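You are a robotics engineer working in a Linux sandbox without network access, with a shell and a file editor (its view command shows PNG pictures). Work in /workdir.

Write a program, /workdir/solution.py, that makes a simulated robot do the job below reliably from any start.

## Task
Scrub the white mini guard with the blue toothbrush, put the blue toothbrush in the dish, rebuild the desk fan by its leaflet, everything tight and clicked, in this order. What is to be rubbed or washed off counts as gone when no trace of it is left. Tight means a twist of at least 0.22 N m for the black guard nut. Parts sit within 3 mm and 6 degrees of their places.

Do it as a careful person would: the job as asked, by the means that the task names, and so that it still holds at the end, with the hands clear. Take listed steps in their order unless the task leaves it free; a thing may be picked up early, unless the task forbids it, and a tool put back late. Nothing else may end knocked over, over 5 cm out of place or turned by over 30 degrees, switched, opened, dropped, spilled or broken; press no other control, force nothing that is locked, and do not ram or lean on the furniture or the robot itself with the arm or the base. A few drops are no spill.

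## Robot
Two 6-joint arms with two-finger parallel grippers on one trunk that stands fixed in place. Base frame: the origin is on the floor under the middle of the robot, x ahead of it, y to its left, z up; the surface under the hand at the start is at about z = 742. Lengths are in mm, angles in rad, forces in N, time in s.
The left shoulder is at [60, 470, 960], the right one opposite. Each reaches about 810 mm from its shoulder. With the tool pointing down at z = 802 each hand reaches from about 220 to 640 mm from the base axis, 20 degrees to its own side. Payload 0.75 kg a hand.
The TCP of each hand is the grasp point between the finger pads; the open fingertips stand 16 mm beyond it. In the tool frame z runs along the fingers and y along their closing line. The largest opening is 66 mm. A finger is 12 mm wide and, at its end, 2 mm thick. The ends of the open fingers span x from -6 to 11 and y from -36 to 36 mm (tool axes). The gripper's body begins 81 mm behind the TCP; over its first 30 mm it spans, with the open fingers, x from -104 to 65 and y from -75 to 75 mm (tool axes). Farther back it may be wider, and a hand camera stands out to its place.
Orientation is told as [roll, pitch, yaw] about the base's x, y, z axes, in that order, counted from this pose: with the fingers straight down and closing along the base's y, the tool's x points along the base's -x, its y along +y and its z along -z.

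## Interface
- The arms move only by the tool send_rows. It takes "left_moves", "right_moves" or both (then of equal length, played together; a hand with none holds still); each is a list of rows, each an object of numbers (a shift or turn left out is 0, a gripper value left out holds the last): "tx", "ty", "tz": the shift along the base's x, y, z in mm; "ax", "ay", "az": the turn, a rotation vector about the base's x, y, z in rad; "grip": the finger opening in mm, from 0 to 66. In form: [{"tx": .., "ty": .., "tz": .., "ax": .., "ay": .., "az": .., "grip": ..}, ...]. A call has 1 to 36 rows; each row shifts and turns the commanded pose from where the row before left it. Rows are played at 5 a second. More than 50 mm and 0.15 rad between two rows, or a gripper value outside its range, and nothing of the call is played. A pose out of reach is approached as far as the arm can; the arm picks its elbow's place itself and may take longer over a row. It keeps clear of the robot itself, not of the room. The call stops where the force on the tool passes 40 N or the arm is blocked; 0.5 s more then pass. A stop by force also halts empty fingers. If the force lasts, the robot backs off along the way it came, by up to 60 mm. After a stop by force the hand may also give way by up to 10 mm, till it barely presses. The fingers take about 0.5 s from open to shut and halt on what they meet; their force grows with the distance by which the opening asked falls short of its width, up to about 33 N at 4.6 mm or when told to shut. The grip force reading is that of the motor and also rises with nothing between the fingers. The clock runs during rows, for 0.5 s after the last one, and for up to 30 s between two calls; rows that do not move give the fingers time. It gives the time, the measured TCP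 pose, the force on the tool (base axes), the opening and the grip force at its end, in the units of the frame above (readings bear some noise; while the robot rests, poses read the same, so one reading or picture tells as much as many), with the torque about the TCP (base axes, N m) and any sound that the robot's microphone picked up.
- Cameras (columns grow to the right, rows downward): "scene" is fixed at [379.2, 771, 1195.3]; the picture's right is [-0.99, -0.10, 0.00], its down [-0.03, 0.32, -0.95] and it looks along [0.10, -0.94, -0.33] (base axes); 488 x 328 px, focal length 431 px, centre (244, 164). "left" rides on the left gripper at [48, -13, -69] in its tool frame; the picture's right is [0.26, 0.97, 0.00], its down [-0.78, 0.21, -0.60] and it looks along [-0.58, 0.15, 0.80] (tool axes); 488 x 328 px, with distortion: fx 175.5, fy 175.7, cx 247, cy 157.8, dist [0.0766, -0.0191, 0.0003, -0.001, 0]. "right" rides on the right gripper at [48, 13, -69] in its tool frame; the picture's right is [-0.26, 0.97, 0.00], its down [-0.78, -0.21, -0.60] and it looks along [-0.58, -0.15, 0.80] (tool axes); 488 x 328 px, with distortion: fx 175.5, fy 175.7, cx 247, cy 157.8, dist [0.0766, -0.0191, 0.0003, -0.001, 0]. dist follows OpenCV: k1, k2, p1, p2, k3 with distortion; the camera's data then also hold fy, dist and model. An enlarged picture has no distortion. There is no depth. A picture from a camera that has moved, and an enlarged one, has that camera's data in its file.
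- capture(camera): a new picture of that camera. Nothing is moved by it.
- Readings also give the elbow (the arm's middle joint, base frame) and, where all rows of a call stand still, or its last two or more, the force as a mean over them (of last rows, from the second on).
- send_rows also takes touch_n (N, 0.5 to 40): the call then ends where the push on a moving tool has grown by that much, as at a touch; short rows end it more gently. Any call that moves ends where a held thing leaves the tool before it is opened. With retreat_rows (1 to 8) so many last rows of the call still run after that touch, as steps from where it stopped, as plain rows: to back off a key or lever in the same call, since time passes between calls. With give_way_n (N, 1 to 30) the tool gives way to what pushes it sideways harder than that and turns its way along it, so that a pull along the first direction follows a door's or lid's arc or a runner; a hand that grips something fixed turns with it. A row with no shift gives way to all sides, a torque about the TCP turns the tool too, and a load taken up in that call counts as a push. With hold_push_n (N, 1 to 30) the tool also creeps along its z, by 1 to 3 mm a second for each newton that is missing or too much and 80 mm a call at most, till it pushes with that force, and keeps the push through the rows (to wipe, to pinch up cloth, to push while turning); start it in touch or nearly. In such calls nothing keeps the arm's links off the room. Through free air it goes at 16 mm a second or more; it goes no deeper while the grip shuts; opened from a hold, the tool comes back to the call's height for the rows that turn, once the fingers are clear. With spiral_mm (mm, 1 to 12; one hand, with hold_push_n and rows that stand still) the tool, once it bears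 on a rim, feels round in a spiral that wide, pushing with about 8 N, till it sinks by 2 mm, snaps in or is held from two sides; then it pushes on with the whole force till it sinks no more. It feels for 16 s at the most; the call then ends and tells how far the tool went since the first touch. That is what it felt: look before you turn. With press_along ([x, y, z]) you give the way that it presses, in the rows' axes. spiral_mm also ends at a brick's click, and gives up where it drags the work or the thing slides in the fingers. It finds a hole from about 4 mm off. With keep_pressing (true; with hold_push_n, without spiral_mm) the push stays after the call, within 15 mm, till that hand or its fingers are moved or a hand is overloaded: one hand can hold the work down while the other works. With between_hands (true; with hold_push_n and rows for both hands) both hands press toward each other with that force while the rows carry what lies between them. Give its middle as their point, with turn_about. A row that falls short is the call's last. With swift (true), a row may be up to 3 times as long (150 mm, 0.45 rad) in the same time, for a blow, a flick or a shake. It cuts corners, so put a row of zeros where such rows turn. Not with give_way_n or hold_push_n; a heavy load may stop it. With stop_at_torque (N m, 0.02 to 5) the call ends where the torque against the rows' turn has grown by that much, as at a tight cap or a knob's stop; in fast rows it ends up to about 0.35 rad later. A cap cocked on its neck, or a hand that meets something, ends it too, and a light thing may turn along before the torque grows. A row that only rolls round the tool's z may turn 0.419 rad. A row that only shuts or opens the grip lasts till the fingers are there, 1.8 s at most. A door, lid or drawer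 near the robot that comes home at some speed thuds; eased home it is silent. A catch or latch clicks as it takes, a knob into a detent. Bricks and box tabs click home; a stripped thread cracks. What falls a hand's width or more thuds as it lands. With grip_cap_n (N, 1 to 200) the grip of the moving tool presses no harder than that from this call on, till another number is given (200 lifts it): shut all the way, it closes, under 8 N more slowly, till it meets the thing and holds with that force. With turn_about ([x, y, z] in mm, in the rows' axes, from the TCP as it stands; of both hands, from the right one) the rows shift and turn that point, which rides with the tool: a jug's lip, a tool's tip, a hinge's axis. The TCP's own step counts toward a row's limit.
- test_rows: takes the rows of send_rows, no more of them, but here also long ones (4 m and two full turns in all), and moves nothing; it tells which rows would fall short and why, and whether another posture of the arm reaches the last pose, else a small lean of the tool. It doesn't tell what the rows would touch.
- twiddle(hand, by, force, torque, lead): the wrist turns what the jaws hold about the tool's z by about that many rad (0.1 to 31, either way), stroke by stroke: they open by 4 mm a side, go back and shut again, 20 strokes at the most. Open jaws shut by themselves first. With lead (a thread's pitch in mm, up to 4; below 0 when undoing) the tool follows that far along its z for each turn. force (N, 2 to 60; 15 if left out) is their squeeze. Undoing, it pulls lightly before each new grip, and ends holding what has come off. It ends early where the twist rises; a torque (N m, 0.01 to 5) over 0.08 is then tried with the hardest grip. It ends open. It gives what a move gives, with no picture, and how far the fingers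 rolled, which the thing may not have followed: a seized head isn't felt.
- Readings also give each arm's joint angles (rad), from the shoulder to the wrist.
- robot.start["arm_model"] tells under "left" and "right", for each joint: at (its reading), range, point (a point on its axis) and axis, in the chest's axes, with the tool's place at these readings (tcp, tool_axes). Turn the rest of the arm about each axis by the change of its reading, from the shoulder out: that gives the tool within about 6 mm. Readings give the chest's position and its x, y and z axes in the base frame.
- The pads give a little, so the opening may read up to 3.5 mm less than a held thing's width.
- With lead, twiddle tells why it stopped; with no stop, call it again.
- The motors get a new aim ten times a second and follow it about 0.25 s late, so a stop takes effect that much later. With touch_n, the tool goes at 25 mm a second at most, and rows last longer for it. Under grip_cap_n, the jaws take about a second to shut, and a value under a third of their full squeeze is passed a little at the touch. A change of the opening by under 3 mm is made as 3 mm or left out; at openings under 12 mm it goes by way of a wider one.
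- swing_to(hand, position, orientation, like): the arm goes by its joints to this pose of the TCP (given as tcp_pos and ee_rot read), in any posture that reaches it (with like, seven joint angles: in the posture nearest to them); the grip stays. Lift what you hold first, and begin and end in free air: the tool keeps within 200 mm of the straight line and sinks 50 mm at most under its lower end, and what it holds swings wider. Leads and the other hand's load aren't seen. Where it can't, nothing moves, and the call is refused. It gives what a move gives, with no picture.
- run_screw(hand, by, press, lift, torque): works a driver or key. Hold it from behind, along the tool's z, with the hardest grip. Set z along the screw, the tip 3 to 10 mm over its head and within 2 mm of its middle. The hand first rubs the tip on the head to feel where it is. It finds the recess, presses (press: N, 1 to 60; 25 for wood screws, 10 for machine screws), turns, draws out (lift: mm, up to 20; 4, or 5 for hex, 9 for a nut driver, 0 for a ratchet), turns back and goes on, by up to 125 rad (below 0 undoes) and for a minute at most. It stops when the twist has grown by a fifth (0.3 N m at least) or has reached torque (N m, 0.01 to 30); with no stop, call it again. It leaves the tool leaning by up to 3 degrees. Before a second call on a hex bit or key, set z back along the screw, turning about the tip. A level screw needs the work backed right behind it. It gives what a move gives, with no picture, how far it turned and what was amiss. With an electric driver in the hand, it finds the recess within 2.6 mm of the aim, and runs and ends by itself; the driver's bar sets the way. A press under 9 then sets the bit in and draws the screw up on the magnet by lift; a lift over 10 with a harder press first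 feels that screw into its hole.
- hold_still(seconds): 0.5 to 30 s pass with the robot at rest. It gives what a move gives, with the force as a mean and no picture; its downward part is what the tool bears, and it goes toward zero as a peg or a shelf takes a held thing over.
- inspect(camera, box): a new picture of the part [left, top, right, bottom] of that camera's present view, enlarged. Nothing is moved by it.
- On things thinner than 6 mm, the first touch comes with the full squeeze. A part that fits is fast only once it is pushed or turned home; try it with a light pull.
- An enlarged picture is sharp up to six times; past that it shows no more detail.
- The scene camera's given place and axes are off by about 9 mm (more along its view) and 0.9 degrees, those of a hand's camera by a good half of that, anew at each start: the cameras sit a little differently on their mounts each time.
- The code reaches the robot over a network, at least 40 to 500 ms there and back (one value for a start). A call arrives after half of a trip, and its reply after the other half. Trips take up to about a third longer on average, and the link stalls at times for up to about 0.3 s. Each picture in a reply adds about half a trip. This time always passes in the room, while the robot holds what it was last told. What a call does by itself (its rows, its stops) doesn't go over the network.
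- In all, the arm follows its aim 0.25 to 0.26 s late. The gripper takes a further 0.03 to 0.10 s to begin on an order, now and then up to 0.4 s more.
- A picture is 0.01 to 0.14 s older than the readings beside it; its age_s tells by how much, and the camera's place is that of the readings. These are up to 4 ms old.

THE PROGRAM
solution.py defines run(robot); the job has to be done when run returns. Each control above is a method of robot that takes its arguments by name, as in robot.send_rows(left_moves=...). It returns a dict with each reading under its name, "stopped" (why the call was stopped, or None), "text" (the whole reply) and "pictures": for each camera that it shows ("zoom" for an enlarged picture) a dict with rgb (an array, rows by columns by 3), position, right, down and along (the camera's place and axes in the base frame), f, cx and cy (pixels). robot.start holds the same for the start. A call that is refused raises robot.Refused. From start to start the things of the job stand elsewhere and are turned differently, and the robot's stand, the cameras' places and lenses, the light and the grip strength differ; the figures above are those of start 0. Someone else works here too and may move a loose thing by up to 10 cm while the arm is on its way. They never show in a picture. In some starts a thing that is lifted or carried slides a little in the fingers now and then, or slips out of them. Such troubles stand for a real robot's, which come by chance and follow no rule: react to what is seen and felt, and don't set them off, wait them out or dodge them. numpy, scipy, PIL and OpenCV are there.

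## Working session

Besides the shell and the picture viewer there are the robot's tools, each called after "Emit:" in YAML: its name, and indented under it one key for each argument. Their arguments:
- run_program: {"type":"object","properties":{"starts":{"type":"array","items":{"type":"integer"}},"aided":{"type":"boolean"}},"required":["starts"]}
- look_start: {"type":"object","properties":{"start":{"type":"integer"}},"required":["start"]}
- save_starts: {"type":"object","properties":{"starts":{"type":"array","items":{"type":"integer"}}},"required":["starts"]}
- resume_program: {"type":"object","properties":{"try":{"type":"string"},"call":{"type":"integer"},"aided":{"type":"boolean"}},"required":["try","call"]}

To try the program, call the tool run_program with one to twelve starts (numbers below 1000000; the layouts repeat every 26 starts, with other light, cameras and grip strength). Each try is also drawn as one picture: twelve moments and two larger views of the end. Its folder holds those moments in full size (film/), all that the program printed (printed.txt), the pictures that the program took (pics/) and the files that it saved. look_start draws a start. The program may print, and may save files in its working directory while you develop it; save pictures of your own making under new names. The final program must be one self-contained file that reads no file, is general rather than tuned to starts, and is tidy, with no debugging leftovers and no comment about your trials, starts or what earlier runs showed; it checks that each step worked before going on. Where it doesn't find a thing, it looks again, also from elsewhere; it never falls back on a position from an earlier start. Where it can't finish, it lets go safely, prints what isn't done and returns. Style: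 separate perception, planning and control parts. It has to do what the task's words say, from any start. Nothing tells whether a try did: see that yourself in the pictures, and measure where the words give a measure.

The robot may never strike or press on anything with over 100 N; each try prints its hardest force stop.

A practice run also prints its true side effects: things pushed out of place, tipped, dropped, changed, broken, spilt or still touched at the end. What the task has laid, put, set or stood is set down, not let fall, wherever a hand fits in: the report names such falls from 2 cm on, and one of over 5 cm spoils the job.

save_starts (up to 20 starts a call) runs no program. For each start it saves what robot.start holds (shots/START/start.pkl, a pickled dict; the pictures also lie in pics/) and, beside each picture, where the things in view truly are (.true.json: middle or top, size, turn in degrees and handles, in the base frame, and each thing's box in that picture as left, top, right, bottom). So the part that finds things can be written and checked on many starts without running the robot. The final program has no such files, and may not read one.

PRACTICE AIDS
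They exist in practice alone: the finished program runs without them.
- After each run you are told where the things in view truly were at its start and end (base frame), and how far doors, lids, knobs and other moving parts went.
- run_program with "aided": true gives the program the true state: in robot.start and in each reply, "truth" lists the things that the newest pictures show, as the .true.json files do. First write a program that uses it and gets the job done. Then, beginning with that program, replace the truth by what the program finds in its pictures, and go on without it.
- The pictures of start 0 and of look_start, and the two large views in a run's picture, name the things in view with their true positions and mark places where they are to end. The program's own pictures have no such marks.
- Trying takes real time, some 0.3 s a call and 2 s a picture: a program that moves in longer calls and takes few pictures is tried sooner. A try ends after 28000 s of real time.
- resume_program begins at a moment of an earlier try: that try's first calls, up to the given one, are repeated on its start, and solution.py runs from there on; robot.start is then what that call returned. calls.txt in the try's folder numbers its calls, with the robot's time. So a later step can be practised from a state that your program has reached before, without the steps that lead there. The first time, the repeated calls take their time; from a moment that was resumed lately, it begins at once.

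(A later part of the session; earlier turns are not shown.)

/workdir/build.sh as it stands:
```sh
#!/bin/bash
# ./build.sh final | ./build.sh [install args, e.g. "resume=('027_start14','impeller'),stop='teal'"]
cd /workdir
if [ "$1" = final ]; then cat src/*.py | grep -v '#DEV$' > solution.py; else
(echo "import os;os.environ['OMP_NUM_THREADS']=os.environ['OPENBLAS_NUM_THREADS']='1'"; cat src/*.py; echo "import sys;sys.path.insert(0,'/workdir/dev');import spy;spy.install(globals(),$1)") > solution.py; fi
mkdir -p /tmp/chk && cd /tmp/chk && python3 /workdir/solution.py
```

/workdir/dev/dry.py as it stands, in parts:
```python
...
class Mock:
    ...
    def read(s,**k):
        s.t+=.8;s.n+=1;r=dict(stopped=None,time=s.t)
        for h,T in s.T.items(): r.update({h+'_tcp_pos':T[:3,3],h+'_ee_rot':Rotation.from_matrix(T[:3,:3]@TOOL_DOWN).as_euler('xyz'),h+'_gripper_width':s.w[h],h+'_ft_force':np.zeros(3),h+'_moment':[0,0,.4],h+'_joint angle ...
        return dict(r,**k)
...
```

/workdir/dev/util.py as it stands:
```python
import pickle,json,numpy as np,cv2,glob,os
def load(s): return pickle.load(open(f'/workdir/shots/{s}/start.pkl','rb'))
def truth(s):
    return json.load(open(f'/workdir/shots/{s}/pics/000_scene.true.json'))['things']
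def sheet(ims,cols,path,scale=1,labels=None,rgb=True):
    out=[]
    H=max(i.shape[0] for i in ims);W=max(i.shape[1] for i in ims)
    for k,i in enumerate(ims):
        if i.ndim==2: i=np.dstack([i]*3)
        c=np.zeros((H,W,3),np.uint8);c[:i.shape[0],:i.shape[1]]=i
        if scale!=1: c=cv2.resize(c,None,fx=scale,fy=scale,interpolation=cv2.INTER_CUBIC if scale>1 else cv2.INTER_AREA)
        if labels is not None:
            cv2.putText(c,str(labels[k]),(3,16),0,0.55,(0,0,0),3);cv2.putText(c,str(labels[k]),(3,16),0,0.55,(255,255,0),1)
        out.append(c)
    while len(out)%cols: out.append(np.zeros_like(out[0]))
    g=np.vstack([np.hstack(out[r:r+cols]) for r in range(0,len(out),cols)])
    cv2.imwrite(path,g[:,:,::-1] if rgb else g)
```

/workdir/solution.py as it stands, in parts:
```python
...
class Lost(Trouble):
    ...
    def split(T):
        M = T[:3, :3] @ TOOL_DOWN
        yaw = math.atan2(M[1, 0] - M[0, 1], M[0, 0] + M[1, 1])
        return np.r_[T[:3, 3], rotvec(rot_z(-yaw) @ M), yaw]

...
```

View /workdir/v/dust083.png

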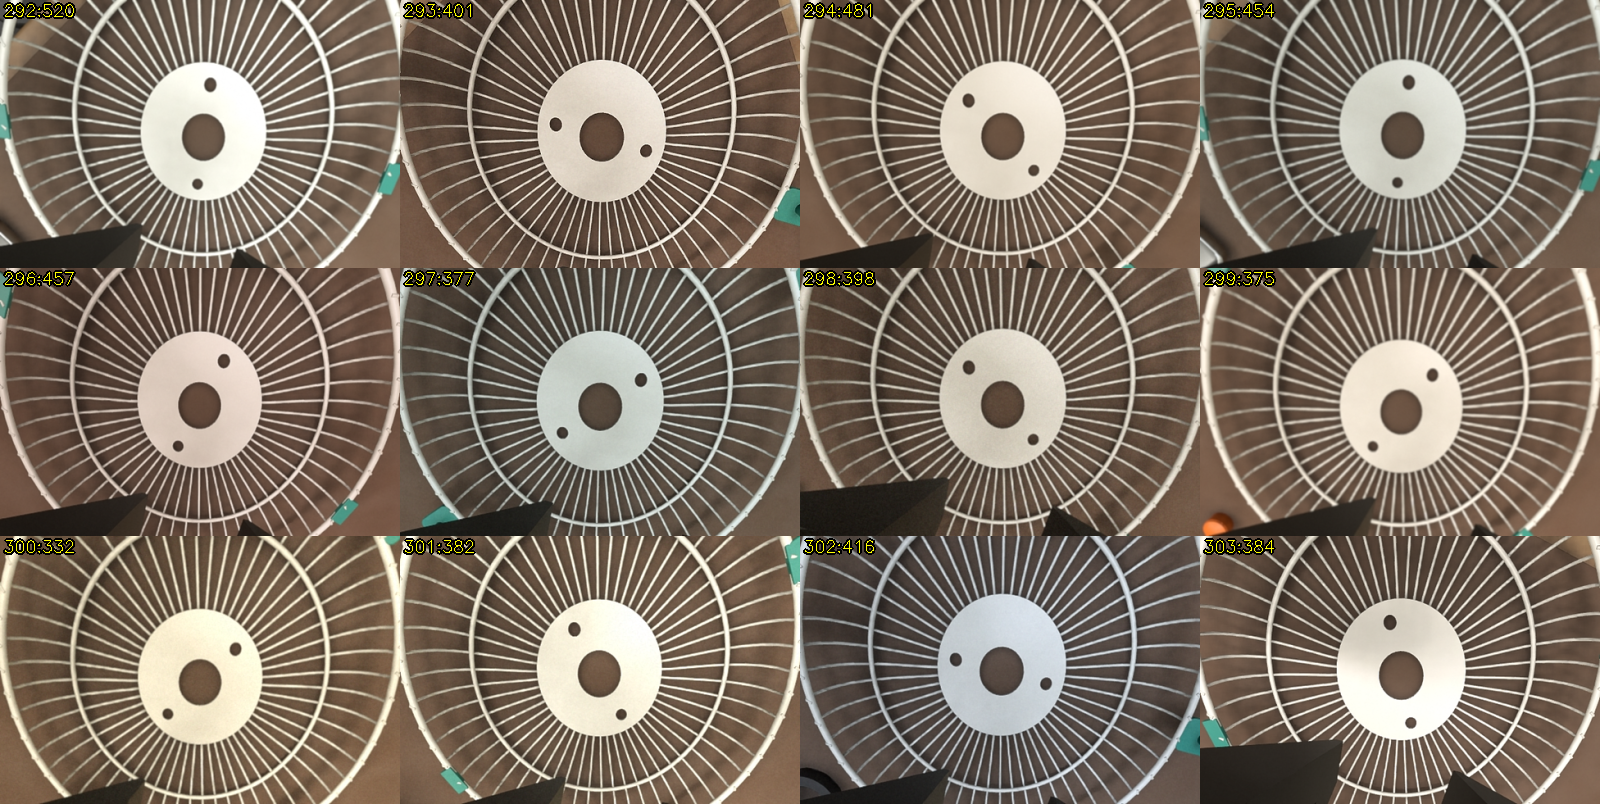

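View /workdir/v/a.png

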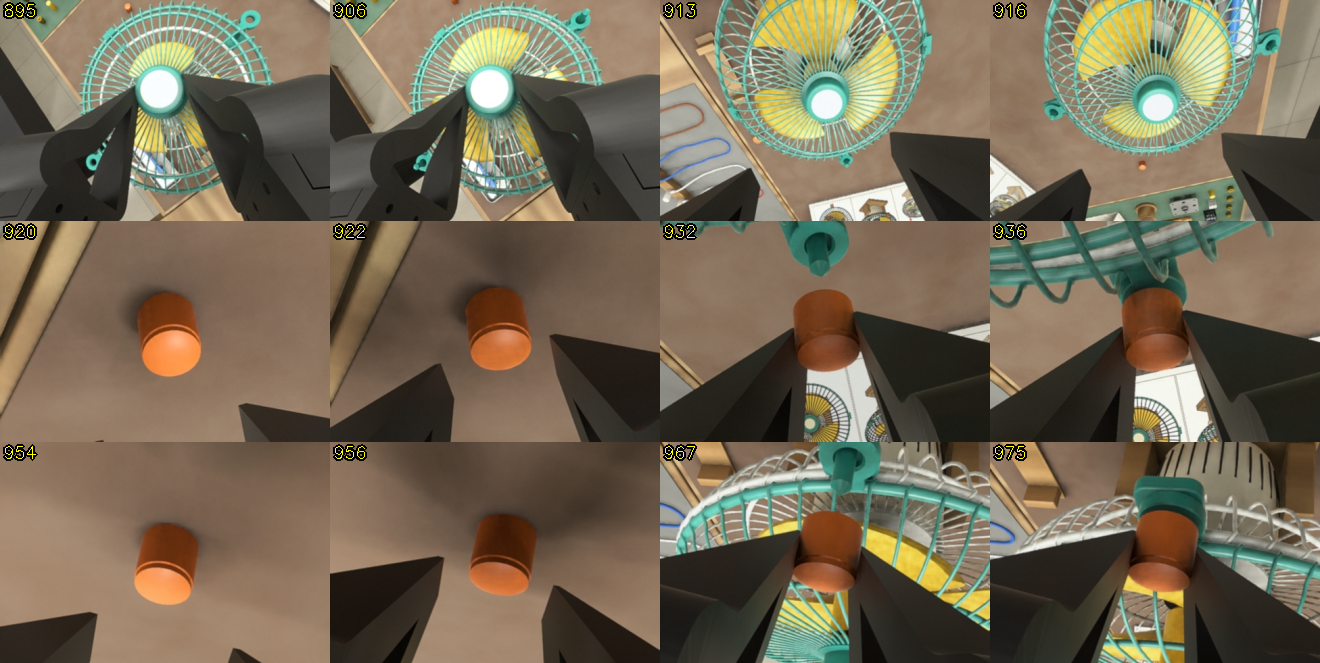

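```bash
cd /workdir; ls runs/083_start292/film; tail -32 runs/083_start292/calls.txt | tr '\n' ';'; echo; grep -n "#" solution.py | grep -v "# ====" | cut -c1-150; python3 - <<'E'
import ast,re,collections
src=open('/workdir/solution.py').read();t=ast.parse(src)
words=collections.Counter(re.findall(r'[A-Za-z_]\w*',src))
names=[n.name for n in ast.walk(t) if isinstance(n,(ast.FunctionDef,ast.ClassDef))]
for n in ast.walk(t):
    if isinstance(n,ast.Assign):
        for g in n.targets:
            names+=[x.id for x in ast.walk(g) if isinstance(x,ast.Name) and x.id.isupper()]
    if isinstance(n,(ast.Import,ast.ImportFrom)): names+=[(a.asname or a.name).split('.')[0] for a in n.names]
print('used once:',sorted({n for n in names if words[n]<2}))
print('longest line',max(map(len,src.splitlines())))
E
grep -n -i -E "\b(run [0-9]|trial|earlier|layout|practice|seed)\b" solution.py; grep -n "print(" solution.py; grep -n "class Job" -A75 solution.py
```

```text
00_0s.png
01_42s.png
02_105s.png
03_151s.png
04_217s.png
05_316s.png
06_505s.png
07_694s.png
08_909s.png
09_1062s.png
10_1247s.png
11_1410s.png
897 1371.8 s swing_to;898 1371.9 s inspect;899 1373.5 s send_rows;900 1373.6 s inspect;901 1375.3 s send_rows;902 1376.0 s send_rows;903 1377.4 s send_rows;904 1378.4 s send_rows;905 1381.2 s send_rows;906 1384.7 s send_rows;907 1386.0 s send_rows;908 1386.8 s swing_to;909 1387.6 s send_rows;910 1387.6 s inspect;911 1388.9 s send_rows;912 1389.6 s send_rows;913 1390.4 s send_rows;914 1391.2 s send_rows;915 1393.0 s send_rows;916 1395.7 s send_rows;917 1396.7 s send_rows;918 1396.8 s inspect;919 1398.0 s send_rows;920 1398.8 s send_rows;921 1399.6 s send_rows;922 1400.3 s send_rows;923 1401.1 s send_rows;924 1401.9 s send_rows;925 1403.5 s send_rows;926 1405.0 s send_rows;927 1409.3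 s send_rows;928 1410.0 s swing_to;
20:# Geometry and arm kinematics
257:# Perception: pictures and self-calibration
479:# Perception: fitting a part's edges to pictures
482:# A tone is a mix of log red, green and blue that is higher inside an edge than outside it.
597:# The share of the edges that match, and that share weighted by how much they tell of the part's turn.
670:# Perception: finding parts on the bench
794:# Perception: the parts, each with its origin under its middle
806:    period: float           # the turn after which it looks the same; 0 if it is round
807:    pattern: list           # marks by which it is found
808:    edges: np.ndarray       # edges by which it is measured
811:    width: float = 0.0      # the fingers' opening when they hold it
812:    opening: float = 0.0    # their opening when they come and go
813:    hands: tuple = SIDES    # those that may bring it to its place
814:    sure_fit: float = GOOD_FIT                                     # the rating that tells it from other things
815:    lying: np.ndarray = dataclasses.field(default_factory=pose)    # its pose on a level surface
816:    tumbles: tuple = (pose(),)                                     # how it may have turned over from there
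817:    fallen_pattern: list = None                                    # marks that it shows in all those poses
1028:# The leaflets and the other jobs' gear stand round the mat; both are given from the motor.
1040:# Perception: what lies where
1172:# Planning: postures and routes
1324:# Planning: which hand takes what, how, and by way of where
1567:# Control: the arms
1832:# Control: looking at things and handling them
1839:# The left camera's place, the point that it looks at and the hand's yaw; the right arm mirrors them.
1895:    # ---- looking
2010:    # ---- handling
2145:# Control: the job
2229:    # ---- the brush
2331:    # ---- the fan
used once: ['on_level']
longest line 138
2184:        print("Not done: " + "; ".join(name for name, _ in to_do) if to_do else "The job is done.")
2194:                print(f"Trying to {name}: {trouble}.")
2155:class Job:
2156-    """The steps of the task. Each one starts from how things stand, so that it can be tried again."""
2157-
2158-    TRIES = 8
2159-
2160-    def __init__(self, robot):
2161-        self.hands = Hands(robot)
2162-        self.bench, self.planner, self.link = self.hands.bench, self.hands.planner, self.hands.link
2163-        self.left, self.right = self.hands.arms.values()
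2164-        self.gauged = {}
2165-        self.dusty_level = None
2166-
2167-    def steps(self):
2168-        return [("find the things", self.hands.get_bearings),
2169-                ("scrub the white guard", self.scrub),
2170-                ("put the toothbrush in the dish", self.stow_brush),
2171-                ("clear the small parts from round the motor", self.clear_motor),
2172-                ("mount the white guard", self.mount_white_guard),
2173-                ("tighten the guard nut", self.mount_nut),
2174-                ("click the impeller on", self.mount_impeller),
2175-                ("mount the teal guard", self.mount_teal_guard),
2176-                ("click the far rim cap on", functools.partial(self.mount_cap, 1)),
2177-                ("click the near rim cap on", functools.partial(self.mount_cap, -1))]
2178-
2179-    def run(self):
2180-        to_do = self.steps()
2181-        while to_do and self.persist(*to_do[0]):
2182-            to_do.pop(0)
2183-        self.persist("clear the hands", self.clear_hands)
2184-        print("Not done: " + "; ".join(name for name, _ in to_do) if to_do else "The job is done.")
2185-
2186-    def persist(self, name, step):
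2187-        for attempt in range(self.TRIES):
2188-            try:
2189-                if attempt:
2190-                    self.hands.recover()
2191-                step()
2192-                return True
2193-            except (Trouble, ValueError, cv2.error) as trouble:
2194-                print(f"Trying to {name}: {trouble}.")
2195-        return False
2196-
2197-    def clear_hands(self):
2198-        for arm in (self.left, self.right):
2199-            if arm.load is not None:
2200-                self.hands.put_back(arm.load)
2201-        for arm in (self.left, self.right):
2202-            self.hands.park(arm)
2203-
2204-    def locate(self, thing):
2205-        """Finds a thing if it is lost; a rim cap that has fallen over is stood up again."""
2206-        for _ in range(6):
2207-            if thing.lost:
2208-                self.hands.search(thing)
2209-            if thing.part is not CAP or tilt_of(thing.pose) < 0.7:
2210-                return
2211-            self.hands.carry(thing, self.planner.righting_leg(thing))
2212-            thing.lost = True
2213-        raise Trouble("the rim cap does not come to stand upright")
2214-
2215-    def fetch(self, thing, seat):
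2216-        """Gets a thing into a hand that can bring it to its seat; returns that hand and the pose to leave it in."""
2217-        if self.hands.holder(thing):
2218-            self.hands.put_back(thing)
2219-            thing.lost = True
2220-        self.locate(thing)
2221-        for _ in range(4):
2222-            leg, final = self.planner.next_leg(thing, seat)
2223-            arm = self.hands.pick(thing, leg)
2224-            if final:
2225-                return arm, leg.end
2226-            self.hands.set_down(arm, leg.end)
2227-        raise Trouble(f"the {thing.part.name} gets no nearer to its place")
2228-
2229-    # ---- the brush
2230-
```

```bash
cd /workdir && grep -n "on_level" src/*.py dev/*.py | cut -c1-120; python3 - <<'E'
import ast,collections
src=open('/workdir/solution.py').read();t=ast.parse(src)
loads=collections.Counter(n.attr for n in ast.walk(t) if isinstance(n,ast.Attribute) and isinstance(n.ctx,ast.Load))
names=collections.Counter(n.id for n in ast.walk(t) if isinstance(n,ast.Name) and isinstance(n.ctx,ast.Load))
print('attributes never read:',sorted({n.attr for n in ast.walk(t) if isinstance(n,ast.Attribute) and isinstance(n.ctx,ast.Store) and not loads[n.attr]}))
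print('defs never used:',sorted({n.name for n in ast.walk(t) if isinstance(n,(ast.FunctionDef,ast.ClassDef)) and not loads[n.name] and not names[n.name] and not n.name.startswith('__')}))
print('globals never used:',sorted({x.id for n in t.body if isinstance(n,ast.Assign) for g in n.targets for x in ast.walk(g) if isinstance(x,ast.Name) and not names[x.id]}))
for c in ast.walk(t):
    if isinstance(c,ast.ClassDef):
        for n in c.body:
            ts=[n.target] if isinstance(n,ast.AnnAssign) else n.targets if isinstance(n,ast.Assign) else []
            for g in ts:
                for x in ast.walk(g):
                    if isinstance(x,ast.Name) and not loads[x.id] and not names[x.id]: print('field',c.name,x.id)
for f in ast.walk(t):
    if isinstance(f,ast.FunctionDef):
        used={n.id for n in ast.walk(f) if isinstance(n,ast.Name) and isinstance(n.ctx,ast.Load)}
        st={n.id for n in ast.walk(f) if isinstance(n,ast.Name) and isinstance(n.ctx,ast.Store)}|{a.arg for a in f.args.args}
        u=st-used-{'_','self'}
        if u: print(f.name,f.lineno,u)
E
```

```text
src/20_views.py:68:    def on_level(self, pixels, z):
dev/an50.py:10:    c=np.mean([v.on_level([[244,164]],742)[0] for v in nar],0)
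dev/an68.py:3:    t=time.time();c=np.mean([v.on_level([[244,164]],742)[0] for v in nar],0)
attributes never read: []
defs never used: ['on_level']
globals never used: []
matches 725 {'score'}
```

```bash
cd /workdir && python3 - <<'E'
import cv2,numpy as np
im=cv2.imread('runs/083_start292/film/11_1410s.png');print(im.shape)
h,w=im.shape[:2];c=im[int(.33*h):int(.75*h),int(.38*w):int(.8*w)]
cv2.imwrite('v/a.png',cv2.resize(c,None,fx=900/c.shape[1],fy=900/c.shape[1],interpolation=cv2.INTER_CUBIC))
E
```

```text
(400, 640, 3)
```

View /workdir/v/a.png

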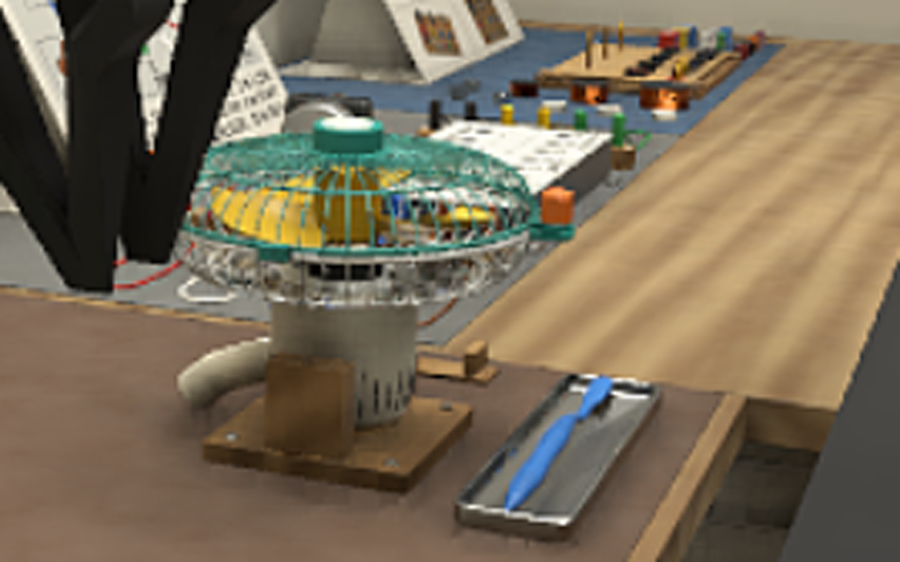

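```bash
cd /workdir && sed -n 722,750p solution.py; sed -n 64,74p src/20_views.py
```

```text
            self.levels[z] = np.vstack([self.median(self.stack(strip) - self.gains) for strip in strips])
        return self.levels[z]

    def matches(self, pattern, yaws, count, allowed):
        """The best of the allowed places for a pattern of marks, as (score, pose)."""
        rim = int(max(norm(p) for mark in pattern for p in mark[2:]) / self.CELL) + 2
        tones = {(tone, z): np.pad(self.level(z) @ np.float32(tone), rim, constant_values=np.nan)
                 for tone, z in {mark[:2] for mark in pattern}}
        rows, columns = self.grid.shape[:2]
        scores = np.zeros((len(yaws), rows, columns), np.float32)
        for score, yaw in zip(scores, yaws):
            for tone, z, *places in pattern:
                (i, j), (k, m) = np.rint(np.array(places) @ rot_z(yaw)[:2, :2].T / self.CELL).astype(int) + rim
                contrast = tones[tone, z][i:i + rows, j:j + columns] - tones[tone, z][k:k + rows, m:m + columns]
                score += np.clip(cv2.patchNaNs(contrast, 0), -0.5, 1) / len(pattern)
        scores = ndimage.gaussian_filter(scores, 0.6, mode=("wrap", "nearest", "nearest"))
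        best, found = np.where(allowed(self.grid), scores.max(0), -1), []
        for _ in range(count):
            i, j = np.unravel_index(best.argmax(), best.shape)
            found.append((float(best[i, j]), upright(self.grid[i, j] + self.floor * UP, yaws[scores[:, i, j].argmax()])))
            best[norm(self.grid - self.grid[i, j]) < 18] = -1
        return found


def pattern_scores(pattern, poses, views):
    """How well a pattern matches, at each of these poses, in the views that face it."""
    tones, poses = np.array([mark[0] for mark in pattern]), np.asarray(poses)
    points = (poses[:, :3] @ np.array([(*place, z, 1) for _, z, *pair in pattern for place in pair]).T).swapaxes(1, 2)
    total, count = 0.0, 0

    def directions(self, pixels):
        return unit(self.lens.rays(pixels) @ self.camera[:3, :3].T)

    def on_level(self, pixels, z):
        """Where the rays through these pixels meet the height z."""
        d = self.directions(pixels)
        return self.eye + d * ((z - self.eye[2]) / np.minimum(d[:, 2:], -1e-3))

    def behind_fingers(self, points):
        """Which of these points the hand's own fingers hide."""
```

```bash
cd /workdir && sed -i '68,71d' src/20_views.py && ./build.sh final && diff old/solution_083.py solution.py; cp solution.py old/solution_084.py && rm -rf old/src_084 && cp -r src old/src_084; grep -c "#DEV\|spy" solution.py
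```

```text
323,326d322
<     def on_level(self, pixels, z):
<         """Where the rays through these pixels meet the height z."""
<         d = self.directions(pixels)
<         return self.eye + d * ((z - self.eye[2]) / np.minimum(d[:, 2:], -1e-3))
0
```

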